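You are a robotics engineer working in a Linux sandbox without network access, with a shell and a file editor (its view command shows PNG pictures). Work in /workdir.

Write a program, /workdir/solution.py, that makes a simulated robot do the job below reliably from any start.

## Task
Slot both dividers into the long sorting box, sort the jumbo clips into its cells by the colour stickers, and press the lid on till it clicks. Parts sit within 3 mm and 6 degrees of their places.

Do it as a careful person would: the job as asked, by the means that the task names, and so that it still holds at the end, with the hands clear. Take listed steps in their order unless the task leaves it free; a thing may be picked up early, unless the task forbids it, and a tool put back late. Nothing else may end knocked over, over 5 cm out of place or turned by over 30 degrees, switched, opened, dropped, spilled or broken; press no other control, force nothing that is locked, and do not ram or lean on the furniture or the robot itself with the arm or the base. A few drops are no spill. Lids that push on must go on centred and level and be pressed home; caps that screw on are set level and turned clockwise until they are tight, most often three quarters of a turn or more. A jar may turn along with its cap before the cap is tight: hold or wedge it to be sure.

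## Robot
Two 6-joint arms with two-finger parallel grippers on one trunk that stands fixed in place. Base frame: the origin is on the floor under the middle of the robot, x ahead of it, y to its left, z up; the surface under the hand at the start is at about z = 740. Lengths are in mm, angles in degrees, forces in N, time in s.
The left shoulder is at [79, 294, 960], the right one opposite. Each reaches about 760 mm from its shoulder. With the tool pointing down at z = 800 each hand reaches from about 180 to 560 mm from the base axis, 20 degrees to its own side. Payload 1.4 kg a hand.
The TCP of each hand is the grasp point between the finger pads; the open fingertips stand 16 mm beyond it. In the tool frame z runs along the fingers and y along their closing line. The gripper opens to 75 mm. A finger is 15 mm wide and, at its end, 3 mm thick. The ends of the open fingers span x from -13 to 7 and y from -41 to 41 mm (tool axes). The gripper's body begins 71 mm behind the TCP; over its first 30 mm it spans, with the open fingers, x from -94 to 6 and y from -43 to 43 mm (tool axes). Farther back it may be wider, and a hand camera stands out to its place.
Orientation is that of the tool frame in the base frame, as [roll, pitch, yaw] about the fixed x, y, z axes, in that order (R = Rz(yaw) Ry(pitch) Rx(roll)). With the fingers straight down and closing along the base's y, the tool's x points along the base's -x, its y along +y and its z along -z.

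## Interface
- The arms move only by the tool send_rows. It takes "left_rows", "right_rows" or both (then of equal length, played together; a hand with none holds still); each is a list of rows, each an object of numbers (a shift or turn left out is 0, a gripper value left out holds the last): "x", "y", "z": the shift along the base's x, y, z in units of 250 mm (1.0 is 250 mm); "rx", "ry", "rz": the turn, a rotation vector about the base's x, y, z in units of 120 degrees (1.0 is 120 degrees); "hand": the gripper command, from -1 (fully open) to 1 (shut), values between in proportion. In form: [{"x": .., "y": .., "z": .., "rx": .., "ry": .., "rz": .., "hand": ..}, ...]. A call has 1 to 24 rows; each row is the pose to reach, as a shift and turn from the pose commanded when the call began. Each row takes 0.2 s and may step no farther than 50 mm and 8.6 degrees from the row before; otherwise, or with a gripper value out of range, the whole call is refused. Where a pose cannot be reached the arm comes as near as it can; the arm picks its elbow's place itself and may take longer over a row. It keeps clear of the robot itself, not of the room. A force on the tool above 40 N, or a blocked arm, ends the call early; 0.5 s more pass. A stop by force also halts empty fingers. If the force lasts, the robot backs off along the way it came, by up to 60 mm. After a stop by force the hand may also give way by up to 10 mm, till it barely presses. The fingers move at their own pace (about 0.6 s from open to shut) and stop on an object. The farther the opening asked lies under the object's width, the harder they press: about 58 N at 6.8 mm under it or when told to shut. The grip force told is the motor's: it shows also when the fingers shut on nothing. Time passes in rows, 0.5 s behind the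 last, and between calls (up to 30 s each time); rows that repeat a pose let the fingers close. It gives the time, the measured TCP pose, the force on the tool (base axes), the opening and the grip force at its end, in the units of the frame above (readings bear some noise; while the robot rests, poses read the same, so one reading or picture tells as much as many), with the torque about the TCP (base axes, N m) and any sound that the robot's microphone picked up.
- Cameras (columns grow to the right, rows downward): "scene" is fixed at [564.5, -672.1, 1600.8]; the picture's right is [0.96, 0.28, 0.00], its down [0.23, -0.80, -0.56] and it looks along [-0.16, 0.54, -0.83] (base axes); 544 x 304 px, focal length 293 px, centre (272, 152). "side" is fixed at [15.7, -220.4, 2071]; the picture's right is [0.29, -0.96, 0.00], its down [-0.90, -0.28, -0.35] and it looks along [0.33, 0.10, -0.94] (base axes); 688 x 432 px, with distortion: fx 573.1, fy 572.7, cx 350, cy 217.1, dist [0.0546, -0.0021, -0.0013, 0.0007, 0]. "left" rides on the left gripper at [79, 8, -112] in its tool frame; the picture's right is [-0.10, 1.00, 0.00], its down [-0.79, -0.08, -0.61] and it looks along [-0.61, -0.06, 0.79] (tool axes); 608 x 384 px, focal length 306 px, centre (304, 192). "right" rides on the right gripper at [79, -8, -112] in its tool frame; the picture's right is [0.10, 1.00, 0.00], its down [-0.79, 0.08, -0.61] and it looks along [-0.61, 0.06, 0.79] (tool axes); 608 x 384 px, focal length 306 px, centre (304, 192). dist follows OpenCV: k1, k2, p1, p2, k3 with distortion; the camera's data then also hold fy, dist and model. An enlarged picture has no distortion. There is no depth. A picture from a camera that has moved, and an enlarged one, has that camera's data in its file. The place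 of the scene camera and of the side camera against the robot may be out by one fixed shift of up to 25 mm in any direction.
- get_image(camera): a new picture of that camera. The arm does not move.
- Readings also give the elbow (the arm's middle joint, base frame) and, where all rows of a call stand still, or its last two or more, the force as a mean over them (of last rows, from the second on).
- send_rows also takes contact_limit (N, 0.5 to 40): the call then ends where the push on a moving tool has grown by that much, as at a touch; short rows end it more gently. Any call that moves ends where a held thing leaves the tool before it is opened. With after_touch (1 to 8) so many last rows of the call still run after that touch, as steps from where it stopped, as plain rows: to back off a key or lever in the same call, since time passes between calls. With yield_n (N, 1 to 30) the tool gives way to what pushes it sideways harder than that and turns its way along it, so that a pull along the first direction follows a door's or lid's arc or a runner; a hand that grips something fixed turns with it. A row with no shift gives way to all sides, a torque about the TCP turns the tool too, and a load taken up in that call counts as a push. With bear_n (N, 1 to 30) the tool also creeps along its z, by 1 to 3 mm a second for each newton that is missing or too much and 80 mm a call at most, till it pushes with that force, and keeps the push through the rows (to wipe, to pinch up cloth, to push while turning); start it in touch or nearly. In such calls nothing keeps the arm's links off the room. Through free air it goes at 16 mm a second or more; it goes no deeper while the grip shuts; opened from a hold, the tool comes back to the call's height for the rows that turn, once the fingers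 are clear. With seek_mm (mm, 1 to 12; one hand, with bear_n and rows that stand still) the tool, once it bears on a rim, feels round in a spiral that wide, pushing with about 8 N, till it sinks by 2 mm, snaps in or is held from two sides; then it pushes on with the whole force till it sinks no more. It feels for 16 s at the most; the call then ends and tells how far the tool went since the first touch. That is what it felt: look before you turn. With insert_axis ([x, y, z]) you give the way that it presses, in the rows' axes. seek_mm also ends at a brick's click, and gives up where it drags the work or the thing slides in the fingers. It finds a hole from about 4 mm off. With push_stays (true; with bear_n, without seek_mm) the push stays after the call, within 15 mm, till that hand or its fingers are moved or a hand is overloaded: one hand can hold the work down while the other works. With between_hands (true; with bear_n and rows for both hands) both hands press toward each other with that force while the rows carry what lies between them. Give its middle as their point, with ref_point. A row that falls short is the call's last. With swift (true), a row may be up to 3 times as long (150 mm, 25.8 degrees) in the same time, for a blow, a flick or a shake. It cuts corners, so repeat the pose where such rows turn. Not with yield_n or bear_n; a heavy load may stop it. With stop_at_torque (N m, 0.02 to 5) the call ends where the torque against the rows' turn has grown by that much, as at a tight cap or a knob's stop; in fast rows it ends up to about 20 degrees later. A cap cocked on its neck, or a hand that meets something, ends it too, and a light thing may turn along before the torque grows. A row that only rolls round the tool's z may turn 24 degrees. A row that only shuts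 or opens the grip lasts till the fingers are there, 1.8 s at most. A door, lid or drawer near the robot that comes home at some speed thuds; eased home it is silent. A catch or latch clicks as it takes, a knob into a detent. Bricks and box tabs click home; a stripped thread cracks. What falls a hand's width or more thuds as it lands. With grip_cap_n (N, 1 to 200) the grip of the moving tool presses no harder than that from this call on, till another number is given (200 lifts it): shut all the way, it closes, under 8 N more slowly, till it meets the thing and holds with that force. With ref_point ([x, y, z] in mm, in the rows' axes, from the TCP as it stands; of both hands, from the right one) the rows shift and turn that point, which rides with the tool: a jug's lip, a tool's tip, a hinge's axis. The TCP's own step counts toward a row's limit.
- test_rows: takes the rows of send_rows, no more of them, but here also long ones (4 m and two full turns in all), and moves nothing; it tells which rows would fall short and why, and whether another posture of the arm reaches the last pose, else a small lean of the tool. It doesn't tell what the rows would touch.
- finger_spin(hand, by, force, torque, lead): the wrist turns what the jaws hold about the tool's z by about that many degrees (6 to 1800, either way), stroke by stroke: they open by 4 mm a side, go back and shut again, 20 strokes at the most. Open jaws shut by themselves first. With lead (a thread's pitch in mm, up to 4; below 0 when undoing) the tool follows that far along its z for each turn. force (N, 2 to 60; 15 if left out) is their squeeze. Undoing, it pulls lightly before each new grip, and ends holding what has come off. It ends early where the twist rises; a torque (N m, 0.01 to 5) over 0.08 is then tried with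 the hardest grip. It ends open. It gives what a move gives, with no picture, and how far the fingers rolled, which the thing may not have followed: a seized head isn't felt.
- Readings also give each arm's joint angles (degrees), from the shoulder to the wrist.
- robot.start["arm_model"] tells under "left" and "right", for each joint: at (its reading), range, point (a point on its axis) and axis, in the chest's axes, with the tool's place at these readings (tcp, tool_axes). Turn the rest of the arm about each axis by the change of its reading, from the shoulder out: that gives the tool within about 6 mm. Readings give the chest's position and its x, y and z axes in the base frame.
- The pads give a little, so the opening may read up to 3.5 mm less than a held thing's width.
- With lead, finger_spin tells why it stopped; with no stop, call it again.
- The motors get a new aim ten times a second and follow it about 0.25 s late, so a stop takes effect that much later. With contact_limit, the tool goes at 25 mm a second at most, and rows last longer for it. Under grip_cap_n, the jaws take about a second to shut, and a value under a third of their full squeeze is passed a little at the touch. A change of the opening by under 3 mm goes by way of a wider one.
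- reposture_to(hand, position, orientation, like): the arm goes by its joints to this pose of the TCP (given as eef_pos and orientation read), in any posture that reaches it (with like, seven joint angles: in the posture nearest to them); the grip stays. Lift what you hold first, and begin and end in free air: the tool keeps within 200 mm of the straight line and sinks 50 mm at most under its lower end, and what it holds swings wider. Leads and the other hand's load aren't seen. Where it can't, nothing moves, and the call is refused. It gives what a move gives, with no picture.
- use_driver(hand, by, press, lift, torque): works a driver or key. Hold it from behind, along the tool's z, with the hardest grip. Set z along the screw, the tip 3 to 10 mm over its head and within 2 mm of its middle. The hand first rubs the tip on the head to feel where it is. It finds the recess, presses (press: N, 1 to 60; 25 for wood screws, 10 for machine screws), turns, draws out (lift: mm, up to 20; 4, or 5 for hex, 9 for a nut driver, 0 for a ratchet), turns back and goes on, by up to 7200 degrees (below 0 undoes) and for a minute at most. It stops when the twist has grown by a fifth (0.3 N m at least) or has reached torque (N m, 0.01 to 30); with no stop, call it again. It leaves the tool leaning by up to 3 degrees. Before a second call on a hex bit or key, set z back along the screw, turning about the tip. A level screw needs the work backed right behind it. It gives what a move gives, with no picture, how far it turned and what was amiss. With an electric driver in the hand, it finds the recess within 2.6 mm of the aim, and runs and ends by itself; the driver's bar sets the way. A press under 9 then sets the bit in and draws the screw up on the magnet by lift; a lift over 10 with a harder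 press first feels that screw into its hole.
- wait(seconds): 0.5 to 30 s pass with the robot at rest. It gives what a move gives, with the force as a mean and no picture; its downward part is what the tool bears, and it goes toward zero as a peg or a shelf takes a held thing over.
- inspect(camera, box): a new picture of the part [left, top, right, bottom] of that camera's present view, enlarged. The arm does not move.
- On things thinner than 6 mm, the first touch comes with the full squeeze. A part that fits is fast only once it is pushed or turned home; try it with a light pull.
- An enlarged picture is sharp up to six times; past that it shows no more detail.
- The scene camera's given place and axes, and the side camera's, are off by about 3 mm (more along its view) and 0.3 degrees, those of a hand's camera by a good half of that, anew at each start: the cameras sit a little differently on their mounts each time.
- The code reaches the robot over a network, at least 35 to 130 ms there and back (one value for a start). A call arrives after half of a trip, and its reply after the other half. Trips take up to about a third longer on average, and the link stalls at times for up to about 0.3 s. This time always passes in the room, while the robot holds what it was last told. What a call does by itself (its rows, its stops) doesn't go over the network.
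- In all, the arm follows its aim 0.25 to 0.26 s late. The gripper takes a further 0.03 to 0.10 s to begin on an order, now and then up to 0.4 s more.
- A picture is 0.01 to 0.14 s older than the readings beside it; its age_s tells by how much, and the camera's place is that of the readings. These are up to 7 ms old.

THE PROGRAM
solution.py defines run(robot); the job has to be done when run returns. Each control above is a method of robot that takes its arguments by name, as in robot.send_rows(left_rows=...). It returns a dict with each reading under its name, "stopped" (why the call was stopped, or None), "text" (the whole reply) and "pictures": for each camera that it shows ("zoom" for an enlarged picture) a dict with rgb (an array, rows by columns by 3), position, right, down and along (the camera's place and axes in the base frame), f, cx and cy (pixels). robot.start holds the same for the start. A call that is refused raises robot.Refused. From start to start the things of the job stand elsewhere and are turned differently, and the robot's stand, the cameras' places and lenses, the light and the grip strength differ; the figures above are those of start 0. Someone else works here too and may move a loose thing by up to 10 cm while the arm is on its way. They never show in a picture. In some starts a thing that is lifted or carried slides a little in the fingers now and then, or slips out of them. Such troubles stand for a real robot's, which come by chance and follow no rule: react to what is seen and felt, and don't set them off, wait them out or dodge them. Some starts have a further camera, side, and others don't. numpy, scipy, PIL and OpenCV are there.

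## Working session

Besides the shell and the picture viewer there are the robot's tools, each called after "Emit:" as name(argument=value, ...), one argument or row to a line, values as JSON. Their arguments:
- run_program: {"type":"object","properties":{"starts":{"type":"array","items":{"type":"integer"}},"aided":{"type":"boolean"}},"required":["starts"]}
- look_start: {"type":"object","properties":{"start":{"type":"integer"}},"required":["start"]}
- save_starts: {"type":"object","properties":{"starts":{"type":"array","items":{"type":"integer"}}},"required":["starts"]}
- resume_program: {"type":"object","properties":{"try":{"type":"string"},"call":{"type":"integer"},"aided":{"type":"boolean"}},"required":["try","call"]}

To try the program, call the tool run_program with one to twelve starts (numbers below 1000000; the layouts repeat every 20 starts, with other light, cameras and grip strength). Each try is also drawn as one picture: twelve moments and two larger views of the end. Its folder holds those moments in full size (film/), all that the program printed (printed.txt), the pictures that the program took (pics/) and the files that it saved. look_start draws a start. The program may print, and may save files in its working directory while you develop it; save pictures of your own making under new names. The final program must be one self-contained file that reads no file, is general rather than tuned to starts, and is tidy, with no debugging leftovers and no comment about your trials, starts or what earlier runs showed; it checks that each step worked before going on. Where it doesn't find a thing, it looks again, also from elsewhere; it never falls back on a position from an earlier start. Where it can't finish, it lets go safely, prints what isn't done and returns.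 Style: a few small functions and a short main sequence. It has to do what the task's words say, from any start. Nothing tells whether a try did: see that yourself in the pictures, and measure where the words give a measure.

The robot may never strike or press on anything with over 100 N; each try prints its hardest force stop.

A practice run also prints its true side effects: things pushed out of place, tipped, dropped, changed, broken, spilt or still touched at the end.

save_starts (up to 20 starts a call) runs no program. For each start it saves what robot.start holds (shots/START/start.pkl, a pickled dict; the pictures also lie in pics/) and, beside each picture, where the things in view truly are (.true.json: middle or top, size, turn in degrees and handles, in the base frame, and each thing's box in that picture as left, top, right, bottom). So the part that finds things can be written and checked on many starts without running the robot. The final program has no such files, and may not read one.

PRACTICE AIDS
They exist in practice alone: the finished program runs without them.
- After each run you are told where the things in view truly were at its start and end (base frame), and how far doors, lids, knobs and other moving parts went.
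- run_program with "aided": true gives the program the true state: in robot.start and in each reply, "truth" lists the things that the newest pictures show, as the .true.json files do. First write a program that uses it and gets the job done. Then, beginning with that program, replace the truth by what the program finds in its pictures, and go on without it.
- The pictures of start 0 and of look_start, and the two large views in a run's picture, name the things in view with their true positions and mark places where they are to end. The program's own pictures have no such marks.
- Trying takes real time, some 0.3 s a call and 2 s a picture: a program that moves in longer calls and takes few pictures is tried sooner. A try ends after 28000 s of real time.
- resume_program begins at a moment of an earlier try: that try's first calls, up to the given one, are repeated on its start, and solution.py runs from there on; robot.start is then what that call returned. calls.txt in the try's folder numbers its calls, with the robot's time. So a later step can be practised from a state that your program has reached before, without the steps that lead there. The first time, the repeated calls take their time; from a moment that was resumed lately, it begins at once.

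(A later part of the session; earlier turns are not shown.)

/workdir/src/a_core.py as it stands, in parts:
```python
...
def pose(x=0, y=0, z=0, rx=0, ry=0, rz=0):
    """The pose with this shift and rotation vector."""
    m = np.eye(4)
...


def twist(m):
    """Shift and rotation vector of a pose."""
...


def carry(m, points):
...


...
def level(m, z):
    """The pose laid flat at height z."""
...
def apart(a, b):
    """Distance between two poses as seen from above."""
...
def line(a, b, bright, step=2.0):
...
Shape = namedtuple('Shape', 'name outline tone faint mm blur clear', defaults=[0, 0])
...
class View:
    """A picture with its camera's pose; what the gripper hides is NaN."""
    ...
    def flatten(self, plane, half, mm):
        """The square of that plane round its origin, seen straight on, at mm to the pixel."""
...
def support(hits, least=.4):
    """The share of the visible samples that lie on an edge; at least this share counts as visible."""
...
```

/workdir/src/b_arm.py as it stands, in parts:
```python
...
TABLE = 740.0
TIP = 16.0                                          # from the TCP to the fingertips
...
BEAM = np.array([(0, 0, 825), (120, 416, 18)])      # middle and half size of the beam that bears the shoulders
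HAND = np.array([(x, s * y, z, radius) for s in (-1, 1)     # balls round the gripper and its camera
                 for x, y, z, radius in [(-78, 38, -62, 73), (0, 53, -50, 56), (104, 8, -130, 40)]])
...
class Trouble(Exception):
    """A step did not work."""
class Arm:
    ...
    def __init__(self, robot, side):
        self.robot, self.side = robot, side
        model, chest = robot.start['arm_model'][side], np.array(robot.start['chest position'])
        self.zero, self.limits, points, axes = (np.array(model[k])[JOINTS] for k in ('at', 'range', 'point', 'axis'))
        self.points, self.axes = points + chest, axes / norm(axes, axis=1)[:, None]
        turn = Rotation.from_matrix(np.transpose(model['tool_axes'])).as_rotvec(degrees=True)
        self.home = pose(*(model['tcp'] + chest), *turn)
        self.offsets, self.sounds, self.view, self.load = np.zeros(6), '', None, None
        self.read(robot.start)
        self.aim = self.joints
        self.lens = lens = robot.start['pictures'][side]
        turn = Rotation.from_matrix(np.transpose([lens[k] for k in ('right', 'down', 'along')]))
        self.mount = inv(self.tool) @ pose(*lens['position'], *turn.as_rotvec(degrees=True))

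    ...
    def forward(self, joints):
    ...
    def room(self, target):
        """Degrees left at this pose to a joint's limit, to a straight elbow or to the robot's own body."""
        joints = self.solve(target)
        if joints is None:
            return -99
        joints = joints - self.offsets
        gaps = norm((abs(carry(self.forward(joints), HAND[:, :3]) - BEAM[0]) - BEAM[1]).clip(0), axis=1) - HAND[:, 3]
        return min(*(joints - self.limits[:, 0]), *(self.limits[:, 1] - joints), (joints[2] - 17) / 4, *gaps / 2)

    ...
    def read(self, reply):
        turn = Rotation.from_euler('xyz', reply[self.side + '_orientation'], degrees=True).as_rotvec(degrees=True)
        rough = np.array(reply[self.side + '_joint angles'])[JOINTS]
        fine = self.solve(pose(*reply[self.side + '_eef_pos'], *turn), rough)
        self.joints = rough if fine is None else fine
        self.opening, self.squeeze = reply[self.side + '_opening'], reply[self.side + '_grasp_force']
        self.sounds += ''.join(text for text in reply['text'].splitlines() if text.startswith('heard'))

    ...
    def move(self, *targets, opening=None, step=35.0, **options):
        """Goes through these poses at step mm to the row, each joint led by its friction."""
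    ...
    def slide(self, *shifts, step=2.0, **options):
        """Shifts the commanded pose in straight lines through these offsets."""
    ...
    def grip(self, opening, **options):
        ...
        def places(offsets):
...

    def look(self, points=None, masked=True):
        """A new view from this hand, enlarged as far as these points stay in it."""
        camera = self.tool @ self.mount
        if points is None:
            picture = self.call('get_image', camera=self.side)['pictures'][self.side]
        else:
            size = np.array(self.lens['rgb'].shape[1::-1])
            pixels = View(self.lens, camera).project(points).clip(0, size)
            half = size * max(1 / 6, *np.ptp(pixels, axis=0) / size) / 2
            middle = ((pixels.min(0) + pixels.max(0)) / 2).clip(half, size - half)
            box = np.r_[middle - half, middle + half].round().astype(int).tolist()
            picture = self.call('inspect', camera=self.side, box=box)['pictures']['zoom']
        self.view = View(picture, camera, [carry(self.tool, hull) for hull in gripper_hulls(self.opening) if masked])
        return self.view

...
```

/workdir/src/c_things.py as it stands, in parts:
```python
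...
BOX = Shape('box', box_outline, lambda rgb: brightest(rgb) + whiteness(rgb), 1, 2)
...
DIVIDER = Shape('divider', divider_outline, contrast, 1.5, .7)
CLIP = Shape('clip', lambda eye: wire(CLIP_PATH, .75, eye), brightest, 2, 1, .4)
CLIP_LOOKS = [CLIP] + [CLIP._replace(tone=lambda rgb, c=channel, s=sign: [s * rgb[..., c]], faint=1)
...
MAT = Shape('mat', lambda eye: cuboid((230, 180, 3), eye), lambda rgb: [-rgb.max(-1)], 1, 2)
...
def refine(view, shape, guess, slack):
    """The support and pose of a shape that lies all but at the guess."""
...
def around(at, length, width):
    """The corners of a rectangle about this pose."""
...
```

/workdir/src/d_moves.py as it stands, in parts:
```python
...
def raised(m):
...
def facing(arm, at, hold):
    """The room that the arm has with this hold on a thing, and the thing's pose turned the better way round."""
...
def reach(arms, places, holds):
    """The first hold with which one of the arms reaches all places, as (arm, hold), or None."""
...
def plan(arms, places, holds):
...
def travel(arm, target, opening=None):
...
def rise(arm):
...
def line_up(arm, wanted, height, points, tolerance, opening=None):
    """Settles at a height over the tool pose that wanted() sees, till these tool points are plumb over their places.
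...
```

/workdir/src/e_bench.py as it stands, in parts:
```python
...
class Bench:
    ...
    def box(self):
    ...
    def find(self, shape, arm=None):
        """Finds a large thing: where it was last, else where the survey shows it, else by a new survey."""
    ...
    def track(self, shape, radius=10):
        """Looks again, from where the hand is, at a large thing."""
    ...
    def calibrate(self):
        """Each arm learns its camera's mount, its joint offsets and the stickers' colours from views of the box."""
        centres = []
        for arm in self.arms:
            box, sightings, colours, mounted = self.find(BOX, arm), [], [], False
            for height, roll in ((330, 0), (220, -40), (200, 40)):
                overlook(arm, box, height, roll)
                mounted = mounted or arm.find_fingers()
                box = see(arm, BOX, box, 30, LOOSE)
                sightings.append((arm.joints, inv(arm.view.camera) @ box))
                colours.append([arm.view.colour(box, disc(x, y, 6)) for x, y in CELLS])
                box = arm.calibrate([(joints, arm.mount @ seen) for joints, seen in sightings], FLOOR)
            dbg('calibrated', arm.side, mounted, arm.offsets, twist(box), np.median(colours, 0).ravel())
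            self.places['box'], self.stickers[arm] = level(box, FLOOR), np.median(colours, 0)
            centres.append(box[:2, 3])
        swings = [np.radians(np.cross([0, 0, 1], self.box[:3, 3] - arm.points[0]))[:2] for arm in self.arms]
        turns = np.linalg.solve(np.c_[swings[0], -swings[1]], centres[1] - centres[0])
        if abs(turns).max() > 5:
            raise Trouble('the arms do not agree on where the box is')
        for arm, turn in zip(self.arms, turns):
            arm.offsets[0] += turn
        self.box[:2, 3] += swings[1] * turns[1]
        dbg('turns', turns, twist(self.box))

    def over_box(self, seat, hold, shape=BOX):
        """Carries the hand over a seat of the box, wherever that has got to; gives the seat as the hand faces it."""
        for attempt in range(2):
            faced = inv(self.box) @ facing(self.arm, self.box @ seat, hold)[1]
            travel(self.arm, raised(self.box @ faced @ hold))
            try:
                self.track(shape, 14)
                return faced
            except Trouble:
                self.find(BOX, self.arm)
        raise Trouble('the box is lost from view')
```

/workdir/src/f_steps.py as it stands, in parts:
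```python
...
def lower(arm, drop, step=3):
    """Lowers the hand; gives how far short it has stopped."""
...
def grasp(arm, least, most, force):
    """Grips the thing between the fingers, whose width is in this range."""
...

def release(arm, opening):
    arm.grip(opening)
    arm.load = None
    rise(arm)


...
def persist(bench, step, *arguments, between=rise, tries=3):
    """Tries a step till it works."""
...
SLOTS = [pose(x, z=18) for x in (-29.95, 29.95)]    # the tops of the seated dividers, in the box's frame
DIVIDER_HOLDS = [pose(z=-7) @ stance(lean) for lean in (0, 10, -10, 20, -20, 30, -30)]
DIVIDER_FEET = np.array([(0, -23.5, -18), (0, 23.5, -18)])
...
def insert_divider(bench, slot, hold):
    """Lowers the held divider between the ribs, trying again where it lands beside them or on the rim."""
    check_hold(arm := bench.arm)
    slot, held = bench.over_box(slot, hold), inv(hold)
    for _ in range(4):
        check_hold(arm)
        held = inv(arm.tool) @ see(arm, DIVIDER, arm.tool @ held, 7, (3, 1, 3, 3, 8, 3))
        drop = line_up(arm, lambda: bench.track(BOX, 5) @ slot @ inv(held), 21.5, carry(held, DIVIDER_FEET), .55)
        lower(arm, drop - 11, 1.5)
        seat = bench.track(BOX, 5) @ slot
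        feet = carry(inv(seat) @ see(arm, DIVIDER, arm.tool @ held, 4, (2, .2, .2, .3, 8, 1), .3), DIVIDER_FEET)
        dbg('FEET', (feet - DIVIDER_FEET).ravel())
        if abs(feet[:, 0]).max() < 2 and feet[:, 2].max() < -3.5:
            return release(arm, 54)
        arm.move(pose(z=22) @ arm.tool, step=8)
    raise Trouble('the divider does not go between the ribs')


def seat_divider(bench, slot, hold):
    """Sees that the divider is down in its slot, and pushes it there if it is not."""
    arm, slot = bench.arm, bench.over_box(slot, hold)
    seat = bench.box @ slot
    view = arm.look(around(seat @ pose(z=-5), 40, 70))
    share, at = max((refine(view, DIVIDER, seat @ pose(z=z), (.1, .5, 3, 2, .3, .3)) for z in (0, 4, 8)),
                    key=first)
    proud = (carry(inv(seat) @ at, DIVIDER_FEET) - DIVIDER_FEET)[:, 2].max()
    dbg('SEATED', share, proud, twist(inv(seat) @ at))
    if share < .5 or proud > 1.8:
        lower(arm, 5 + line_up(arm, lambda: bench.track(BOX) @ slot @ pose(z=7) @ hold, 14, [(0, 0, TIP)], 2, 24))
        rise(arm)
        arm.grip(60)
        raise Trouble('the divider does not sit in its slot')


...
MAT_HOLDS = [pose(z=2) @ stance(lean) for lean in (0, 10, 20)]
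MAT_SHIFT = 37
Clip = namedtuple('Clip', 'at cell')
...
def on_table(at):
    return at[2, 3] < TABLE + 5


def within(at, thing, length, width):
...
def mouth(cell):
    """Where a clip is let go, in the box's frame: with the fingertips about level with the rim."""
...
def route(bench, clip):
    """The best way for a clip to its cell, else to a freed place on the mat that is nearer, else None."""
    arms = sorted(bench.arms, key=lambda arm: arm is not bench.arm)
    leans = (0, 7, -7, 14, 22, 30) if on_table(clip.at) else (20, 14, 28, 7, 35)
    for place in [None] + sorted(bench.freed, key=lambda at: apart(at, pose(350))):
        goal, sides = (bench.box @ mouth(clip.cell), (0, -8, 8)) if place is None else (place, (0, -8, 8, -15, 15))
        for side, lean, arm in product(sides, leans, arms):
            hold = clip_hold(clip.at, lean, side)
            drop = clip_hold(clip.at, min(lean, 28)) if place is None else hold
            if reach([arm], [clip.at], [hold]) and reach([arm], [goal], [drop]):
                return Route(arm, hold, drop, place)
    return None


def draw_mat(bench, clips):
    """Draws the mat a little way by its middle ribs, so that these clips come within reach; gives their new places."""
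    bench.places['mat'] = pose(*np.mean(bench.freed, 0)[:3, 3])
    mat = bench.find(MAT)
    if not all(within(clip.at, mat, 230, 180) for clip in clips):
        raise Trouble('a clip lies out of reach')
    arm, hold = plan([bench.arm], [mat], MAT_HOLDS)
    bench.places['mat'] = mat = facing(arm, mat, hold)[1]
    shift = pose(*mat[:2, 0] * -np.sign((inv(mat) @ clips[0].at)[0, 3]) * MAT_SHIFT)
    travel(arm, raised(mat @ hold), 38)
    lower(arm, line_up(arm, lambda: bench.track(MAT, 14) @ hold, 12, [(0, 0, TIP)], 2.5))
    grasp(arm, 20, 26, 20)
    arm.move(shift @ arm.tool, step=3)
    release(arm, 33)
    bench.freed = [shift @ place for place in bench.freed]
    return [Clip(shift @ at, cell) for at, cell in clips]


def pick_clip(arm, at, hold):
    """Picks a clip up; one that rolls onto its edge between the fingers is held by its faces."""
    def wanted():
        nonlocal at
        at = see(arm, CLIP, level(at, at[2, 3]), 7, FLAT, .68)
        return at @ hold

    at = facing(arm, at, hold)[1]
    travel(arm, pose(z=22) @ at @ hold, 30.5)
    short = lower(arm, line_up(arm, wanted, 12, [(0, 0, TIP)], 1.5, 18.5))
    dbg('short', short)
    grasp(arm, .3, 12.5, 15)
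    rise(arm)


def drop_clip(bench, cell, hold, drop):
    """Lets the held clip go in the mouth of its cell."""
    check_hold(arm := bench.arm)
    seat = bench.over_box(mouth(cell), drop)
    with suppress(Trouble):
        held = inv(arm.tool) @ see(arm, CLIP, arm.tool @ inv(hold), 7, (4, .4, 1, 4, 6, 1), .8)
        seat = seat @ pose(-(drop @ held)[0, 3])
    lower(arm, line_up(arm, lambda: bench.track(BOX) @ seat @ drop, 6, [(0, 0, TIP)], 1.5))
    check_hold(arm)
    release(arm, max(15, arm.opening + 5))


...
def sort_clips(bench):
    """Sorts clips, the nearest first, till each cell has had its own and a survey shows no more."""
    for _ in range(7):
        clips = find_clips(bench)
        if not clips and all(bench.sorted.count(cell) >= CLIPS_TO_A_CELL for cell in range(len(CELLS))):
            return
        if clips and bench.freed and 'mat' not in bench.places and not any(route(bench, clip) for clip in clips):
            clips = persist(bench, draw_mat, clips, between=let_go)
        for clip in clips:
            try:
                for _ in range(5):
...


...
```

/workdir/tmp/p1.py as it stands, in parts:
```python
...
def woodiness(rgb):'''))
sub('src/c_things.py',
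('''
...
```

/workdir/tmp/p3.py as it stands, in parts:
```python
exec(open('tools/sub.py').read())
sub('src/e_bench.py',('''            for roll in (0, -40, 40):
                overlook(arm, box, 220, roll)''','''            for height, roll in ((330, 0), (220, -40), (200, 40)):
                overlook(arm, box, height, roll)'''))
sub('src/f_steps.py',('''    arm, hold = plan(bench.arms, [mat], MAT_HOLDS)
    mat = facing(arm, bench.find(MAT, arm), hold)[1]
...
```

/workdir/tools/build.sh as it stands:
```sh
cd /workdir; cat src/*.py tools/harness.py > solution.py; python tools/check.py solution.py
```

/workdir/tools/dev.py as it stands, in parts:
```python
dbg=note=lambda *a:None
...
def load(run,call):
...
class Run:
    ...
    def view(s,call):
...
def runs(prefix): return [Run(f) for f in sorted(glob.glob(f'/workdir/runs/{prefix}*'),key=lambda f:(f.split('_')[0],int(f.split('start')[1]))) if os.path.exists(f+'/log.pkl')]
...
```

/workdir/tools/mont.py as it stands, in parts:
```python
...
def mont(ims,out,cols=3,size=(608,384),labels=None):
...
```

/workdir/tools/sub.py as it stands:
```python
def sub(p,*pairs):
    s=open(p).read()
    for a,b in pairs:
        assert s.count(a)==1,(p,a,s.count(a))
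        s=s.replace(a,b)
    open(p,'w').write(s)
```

```bash
cd /workdir && grep "see box" runs/01[89]*/dbg.txt | awk '$4>=0.33 && $4<0.51' | sed 's/runs.//; s/.dbg.txt//' | tr -s ' ' | cut -c1-60 | paste - - ; cat > tmp/q.py <<'E'
exec(open('/workdir/tools/dev.py').read())
import re
D=[]
for r in runs('015')+runs('018')+runs('019'):
    d=open(f'/workdir/runs/{r.name}/dbg.txt').read()
    for m in re.finditer(r'\[(\d+)\] SEATED \S+ \S+ \[(.*)\]',d):
        c=int(m[1]); f=max((f for f in r.fits if f[0]==c),key=lambda f:support(f[3].astype(float))); seat=f[4]@inv(pose(*np.array(m[2].split(),float)))
        D.append((r.name[-3:],c,r.view(c),seat,r.name[-3:]=='146' and c<110))
pickle.dump([(n,c,v.__dict__,s,b) for n,c,v,s,b in D],open('tmp/seat.pkl','wb'))
ims=[cv2.cvtColor(np.nan_to_num(v.flatten(s@pose(z=-18),120,.3)).astype(np.uint8),cv2.COLOR_RGB2BGR) for n,c,v,s,b in D[:6]+D[30:42]]
mont(ims,'tmp/a.png',6,size=(241,241),labels=[f'{d[0]} {d[1]}' for d in D[:6]+D[30:42]])
E
rm -f tmp/a.png; python tmp/q.py
```

```text
018_start120:[282] see box 0.47 [ 2.05 -2.58 -2.26 0.17 0.18	018_start124:[333] see box 0.47 [-1.36 -0.05 2.58 0. -0.03 0
018_start124:[335] see box 0.48 [-0.07 -0.03 2.52 0.08 -0.02	018_start124:[337] see box 0.49 [ 0.78 0.77 2.21 0.08 0.07 -
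018_start124:[344] see box 0.47 [-0.02 -0.9 2.64 0.06 -0.13 	018_start126:[326] see box 0.48 [ 0.98 2.88 -0.13 -0.69 -0.2
018_start126:[337] see box 0.46 [ 0.81 -1.14 0.13 -0.71 -0.5	018_start136:[406] see box 0.44 [ 3.83 3.68 3.59 0.01 -0.07 
018_start136:[410] see box 0.34 [ 5.42 -4.15 0.23 0.06 -0.11	018_start136:[417] see box 0.44 [ 4.38 3.14 3.64 -0.04 -0.26
018_start136:[419] see box 0.50 [-0.19 -0.84 2.93 -0.13 -0.4	018_start136:[440] see box 0.35 [ 5.73 -3.73 0.09 0.25 0.04 
018_start136:[496] see box 0.35 [-5.77 -7.2 -0.71 0.04 -0.2 	018_start136:[504] see box 0.37 [ 6.41 -3.91 -0.33 0.34 -0.2
018_start136:[507] see box 0.33 [-16.75 -1.2 3.71 0.01 -0.14	018_start136:[515] see box 0.34 [-10. -4.13 -1.13 -0.01 -0.1
018_start136:[524] see box 0.50 [-0.49 -1.5 2.21 -0.06 -0.51	018_start136:[526] see box 0.48 [ 3.04 -1.34 2.97 -0.44 -0.4
018_start136:[528] see box 0.44 [ 0.16 0.16 3.4 -0.54 -0.35 	019_start142:[418] see box 0.40 [-18.05 -12.26 -0.18 -0.09 0
019_start142:[420] see box 0.36 [-0.21 0.22 -0.2 0.15 0.35 0	019_start142:[423] see box 0.34 [ 1.65 0.69 -0.49 -0.06 0.01
019_start156:[425] see box 0.45 [ 0.43 -0.91 2.55 -0.1 0. -0	019_start156:[427] see box 0.43 [ 1.26 -0.34 1.63 0.17 0.33 
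019_start156:[429] see box 0.46 [0.07 0.62 2.51 0.32 0.02 0.	019_start156:[431] see box 0.47 [-0.08 0.07 2.69 0.28 -0.06 
019_start156:[433] see box 0.44 [-0.18 -0. 2.85 0.31 -0.07 -	
```

View /workdir/tmp/a.png

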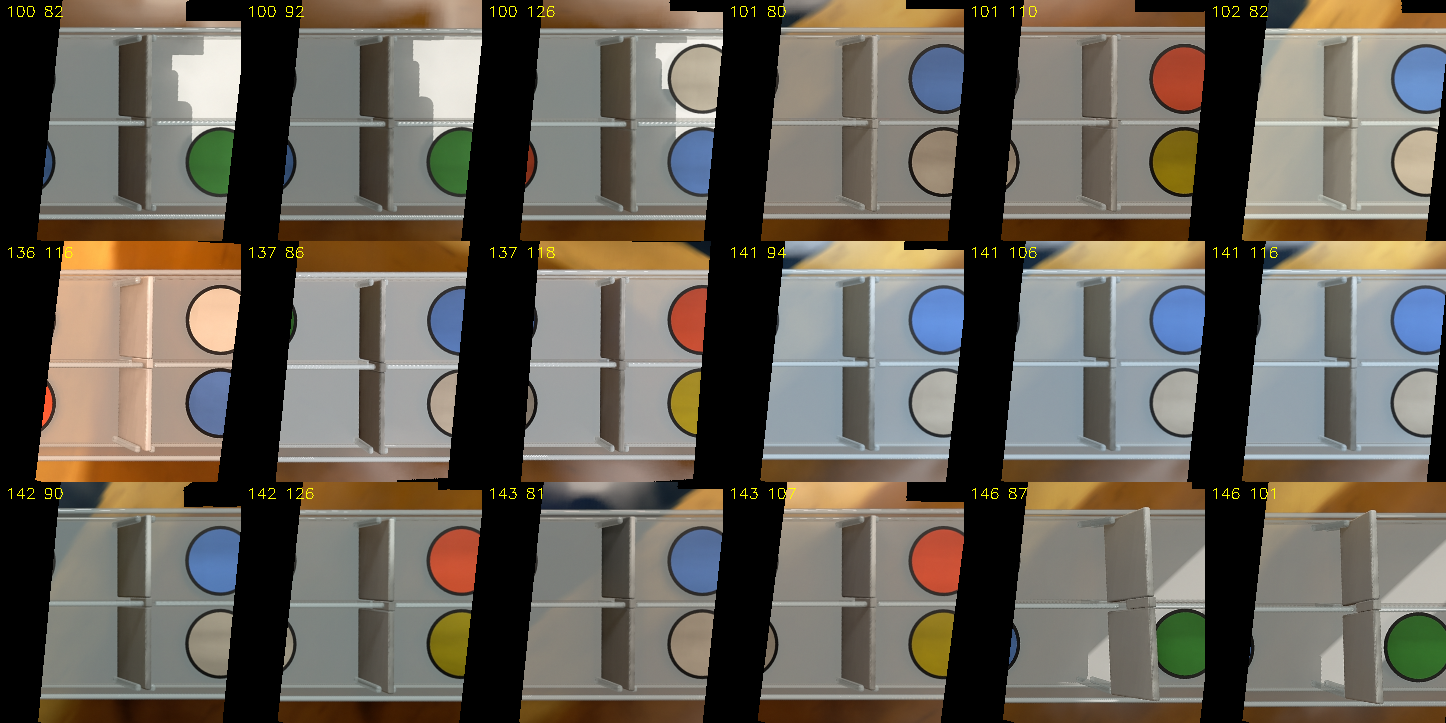

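```bash
cd /workdir && cat > tmp/p4.py <<'E'
exec(open('tools/sub.py').read())
sub('src/c_things.py',("CLIP = Shape(","FOOT = Shape('foot', lambda eye: line((-.75, -20, -18), (-.75, 20, -18), (1, 0, 0), 1), contrast, 1.5, .7)\nCLIP = Shape("))
sub('src/b_arm.py',
("        self.offsets, self.sounds, self.view, self.load = np.zeros(6), '', None, None\n","        self.offsets, self.origin = np.zeros(6), np.zeros(3)\n        self.sounds, self.view, self.load = '', None, None\n"),
("""        gaps = norm((abs(carry(self.forward(joints), HAND[:, :3]) - BEAM[0]) - BEAM[1]).clip(0), axis=1) - HAND[:, 3]
""","""        balls = carry(self.forward(joints), HAND[:, :3]) - self.origin
        gaps = norm((abs(balls - BEAM[0]) - BEAM[1]).clip(0), axis=1) - HAND[:, 3]
"""),
("pose(*reply[self.side + '_eef_pos'], *turn)","pose(*self.origin + reply[self.side + '_eef_pos'], *turn)"),
('''    def look(self''','''    def displace(self, shift):
        """Shifts all that this arm takes for true, to make it agree with the other."""
        self.origin, self.points, self.home = self.origin + shift, self.points + shift, pose(*shift) @ self.home

    def look(self'''))
s=open('src/e_bench.py').read(); a=s.index("        swings = ["); b=s.index("    def over_box")
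s=s[:a]+'''        if norm(centres[1] - centres[0]) > 50:
            raise Trouble('the arms do not agree on where the box is')
        self.box[:3, 3] = np.mean(centres, 0)
        for arm, centre in zip(self.arms, centres):
            arm.displace(self.box[:3, 3] - centre)
        dbg('turns', centres[1] - centres[0], twist(self.box))

'''+s[b:]
open('src/e_bench.py','w').write(s)
sub('src/e_bench.py',("centres.append(box[:2, 3])","centres.append(self.box[:3, 3].copy())"),("self.track(shape, 14)\n                return faced","self.track(shape, 22)\n                return faced"))
sub('src/f_steps.py',
("DIVIDER_HOLDS = [pose(z=-7)","DIVIDER_HOLDS = [pose(z=-6)"),
("lower(arm, drop - 11, 1.5)","lower(arm, drop - 9.3, 1.5)"),
("feet[:, 2].max() < -3.5","feet[:, 2].max() < -6"),
('''    view = arm.look(around(seat @ pose(z=-5), 40, 70))
    share, at = max((refine(view, DIVIDER, seat @ pose(z=z), (.1, .5, 3, 2, .3, .3)) for z in (0, 4, 8)),
                    key=first)
    proud = (carry(inv(seat) @ at, DIVIDER_FEET) - DIVIDER_FEET)[:, 2].max()
    dbg('SEATED', share, proud, twist(inv(seat) @ at))
    if share < .5 or proud > 1.8:
        lower(arm, 5 + line_up(arm, lambda: bench.track(BOX) @ slot @ pose(z=7) @ hold, 14, [(0, 0, TIP)], 2, 24))
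''','''    share, foot = refine(arm.look(around(seat @ pose(z=-5), 40, 70)), FOOT, seat, (1, .01, .01, .01, .01, 1))
    dbg('SEATED', share, apart(foot, seat), twist(inv(seat) @ foot))
    if share < .6 or apart(foot, seat) > 1.5:
        lower(arm, 6 + line_up(arm, lambda: bench.track(BOX) @ slot @ pose(z=6) @ hold, 18, [(0, 0, TIP)], 2, 24))
'''),
("MAT_SHIFT = 37","MAT_SHIFT = 40"),
('''        goal, sides = (bench.box @ mouth(clip.cell), (0, -8, 8)) if place is None else (place, (0, -8, 8, -15, 15))
        for side, lean, arm in product(sides, leans, arms):
''','''        goal = bench.box @ mouth(clip.cell) if place is None else place
        for side, lean, arm in product((0, -8, 8), leans, arms):
'''),
("at[2, 3] < TABLE + 5","at[2, 3] < TABLE + 4"),
('''    shift = pose(*mat[:2, 0] * -np.sign((inv(mat) @ clips[0].at)[0, 3]) * MAT_SHIFT)
''','''    way = -np.sign((inv(mat) @ clips[0].at)[0, 3]) * mat[:3, 0]
'''),
('''    arm.move(shift @ arm.tool, step=3)
    release(arm, 33)
''','''    before = now = bench.track(MAT)
    for _ in range(5):
        if apart(now, before) < MAT_SHIFT - 3:
            arm.slide(way * (MAT_SHIFT - apart(now, before)), step=3)
            bench.places['mat'] = arm.tool @ inv(arm.load.taken) @ before
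            now = bench.track(MAT)
    arm.move(arm.tool)
    release(arm, 33)
    shift = level(bench.track(MAT), 0) @ inv(level(before, 0))
    dbg('DRAWN', apart(now, before), twist(shift @ mat) - twist(mat))
'''),
('''    release(arm, max(15, arm.opening + 5))
''','''    release(arm, 15.5, 12.3)
'''),
('''def release(arm, opening):
    arm.grip(opening)
''','''def release(arm, *openings):
    for opening in openings:
        arm.grip(opening)
'''),
('"""Lets the held clip go in the mouth of its cell."""','"""Lets the held clip go in the mouth of its cell, and narrows the fingers so that they leave it freely."""'))
E
python tmp/p4.py; sh tools/build.sh; cat > tmp/q.py <<'E'
exec(open('/workdir/tools/dev.py').read())
out=[]
for n,c,d,seat,bad in pickle.load(open('tmp/seat.pkl','rb')):
    v=View.__new__(View); v.__dict__=d
    s,f=refine(v,FOOT,seat,(1,.01,.01,.01,.01,1)); s2,f2=refine(v,FOOT,seat@pose(-8),(1,.01,.01,.01,.01,1))
    out.append('%s%.2f/%.1f/%.1f'%('BAD'*bad,s,(inv(seat)@f)[0,3],s2))
print(*out)
E
python tmp/q.py; python tmp/feas.py | grep NONE
```

```text
unused ['_sys']
0.97/0.2/0.0 0.95/0.2/0.0 0.95/0.2/0.0 0.95/0.4/0.0 0.95/-0.1/0.0 0.95/0.1/0.0 0.95/-0.1/0.0 0.95/0.1/0.0 0.95/0.8/0.0 0.97/0.5/0.0 0.93/0.2/0.1 0.97/0.3/0.0 0.97/0.3/0.0 0.93/0.1/0.0 0.95/0.3/0.1 0.95/0.5/0.0 0.95/0.2/0.0 0.97/0.4/0.0 1.00/-0.2/0.0 0.95/0.5/0.0 0.95/-0.0/0.0 0.95/-0.1/0.0 0.95/0.1/0.0 0.95/-0.1/0.0 0.95/0.4/0.0 0.95/0.9/0.0 0.95/0.4/0.1 1.00/-0.5/0.0 0.97/0.3/0.0 0.95/0.1/0.0 0.97/0.3/0.0 0.93/0.1/0.1 0.95/0.1/0.1 0.95/0.5/0.0 0.95/0.4/0.0 0.95/0.5/0.0 0.95/-0.2/0.0 0.95/-0.2/0.0 0.95/0.5/0.0 0.95/0.2/0.0 BAD0.05/-0.3/0.0 BAD0.17/-0.4/0.0 0.97/-0.1/0.1 0.95/-0.0/0.0 0.97/0.3/0.0 1.00/-0.1/0.0 0.95/0.2/0.0 0.95/0.1/0.1 0.97/0.9/0.3 0.95/-0.1/0.0 0.95/0.0/0.0
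2 lid r14 ['r0', 'r0'] NONE r14/8 NONE 4
3 lid r7 ['r0', 'r0'] NONE 2
6 lid r14 ['r10', 'r0'] r28/-8 r35/-8 l20>r20 NONE 21
15 lid r14 ['r0', 'r10'] r35 r28/-8 NONE l20>r20 l28/8>r20 19
```

```bash
cd /workdir && grep STOPPED runs/01[3-9]*/dbg.txt | sed 's/runs.//; s/.dbg.txt//' | cut -c1-150 | awk '{k=$1; sub(/:.*/,"",k); if (c[k]++<2) print}'; python - <<'E'
exec(open('/workdir/tools/sub.py').read())
s=open('src/f_steps.py').read(); a=s.index('def draw_mat'); b=s.index('def pick_clip')
s=s[:a]+'''def take_mat(bench, clips):
    """Pinches the two middle ribs of the mat that these clips lie on; gives its pose."""
    bench.places['mat'] = pose(*np.mean(bench.freed, 0)[:3, 3])
    mat = bench.find(MAT)
    if not all(within(clip.at, mat, 230, 180) for clip in clips):
        raise Trouble('a clip lies out of reach')
    arm, hold = plan([bench.arm], [mat], MAT_HOLDS)
    bench.places['mat'] = facing(arm, mat, hold)[1]
    travel(arm, raised(bench.places['mat'] @ hold), 38)
    lower(arm, line_up(arm, lambda: bench.track(MAT, 14) @ hold, 12, [(0, 0, TIP)], 2.5))
    mat = bench.track(MAT)
    grasp(arm, 20, 26, 20)
    return mat


def draw_mat(bench, clips):
    """Draws the mat a little way along its ribs, so that these clips come within reach."""
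    before = now = persist(bench, take_mat, clips, between=let_go)
    arm, way = bench.arm, -np.sign((inv(before) @ clips[0].at)[0, 3]) * before[:3, 0]
    with suppress(Trouble):
        for _ in range(4):
            if apart(now, before) < MAT_SHIFT - 3:
                arm.slide(way * (MAT_SHIFT - apart(now, before)), step=3)
                bench.places['mat'] = now = arm.tool @ inv(arm.load.taken) @ before
                now = bench.track(MAT)
    arm.load, bench.freed = None, [pose(*(now - before)[:2, 3]) @ place for place in bench.freed]
    dbg('DRAWN', apart(now, before))
    arm.move(arm.tool, opening=33)
    rise(arm)


'''+s[b:]
open('src/f_steps.py','w').write(s)
sub('src/f_steps.py',('15.5, 12.3','15.5, 12'),('''            clips = persist(bench, draw_mat, clips, between=let_go)
''','''            draw_mat(bench, clips)
            continue
'''))
E
sh tools/build.sh
```

```text
013_start16:[197] STOPPED stopped in row 8 (right hand): the held thing left the tool; the commanded pose is now the measured one
013_start16:[214] STOPPED stopped in row 8 (right hand): the held thing left the tool; the commanded pose is now the measured one
014_start7:[101] STOPPED stopped in row 2 (right hand): the force on the tool passed its limit at 41 N (the readings are from after the stop); the com
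015_start100:[403] STOPPED stopped in row 1 (left hand): the held thing left the tool; the commanded pose is now the measured one
015_start102:[402] STOPPED stopped in row 14 (right hand): the arm was blocked (arm near the robot's body); the commanded pose is now the measured one
015_start103:[270] STOPPED stopped in row 3 (right hand): the held thing left the tool; the commanded pose is now the measured one
015_start108:[149] STOPPED stopped in row 3 (right hand): the held thing left the tool; the commanded pose is now the measured one
018_start126:[380] STOPPED stopped in row 1 (left hand): the force on the tool passed its limit at 40 N (the readings are from after the stop); the co
unused ['_sys']
```

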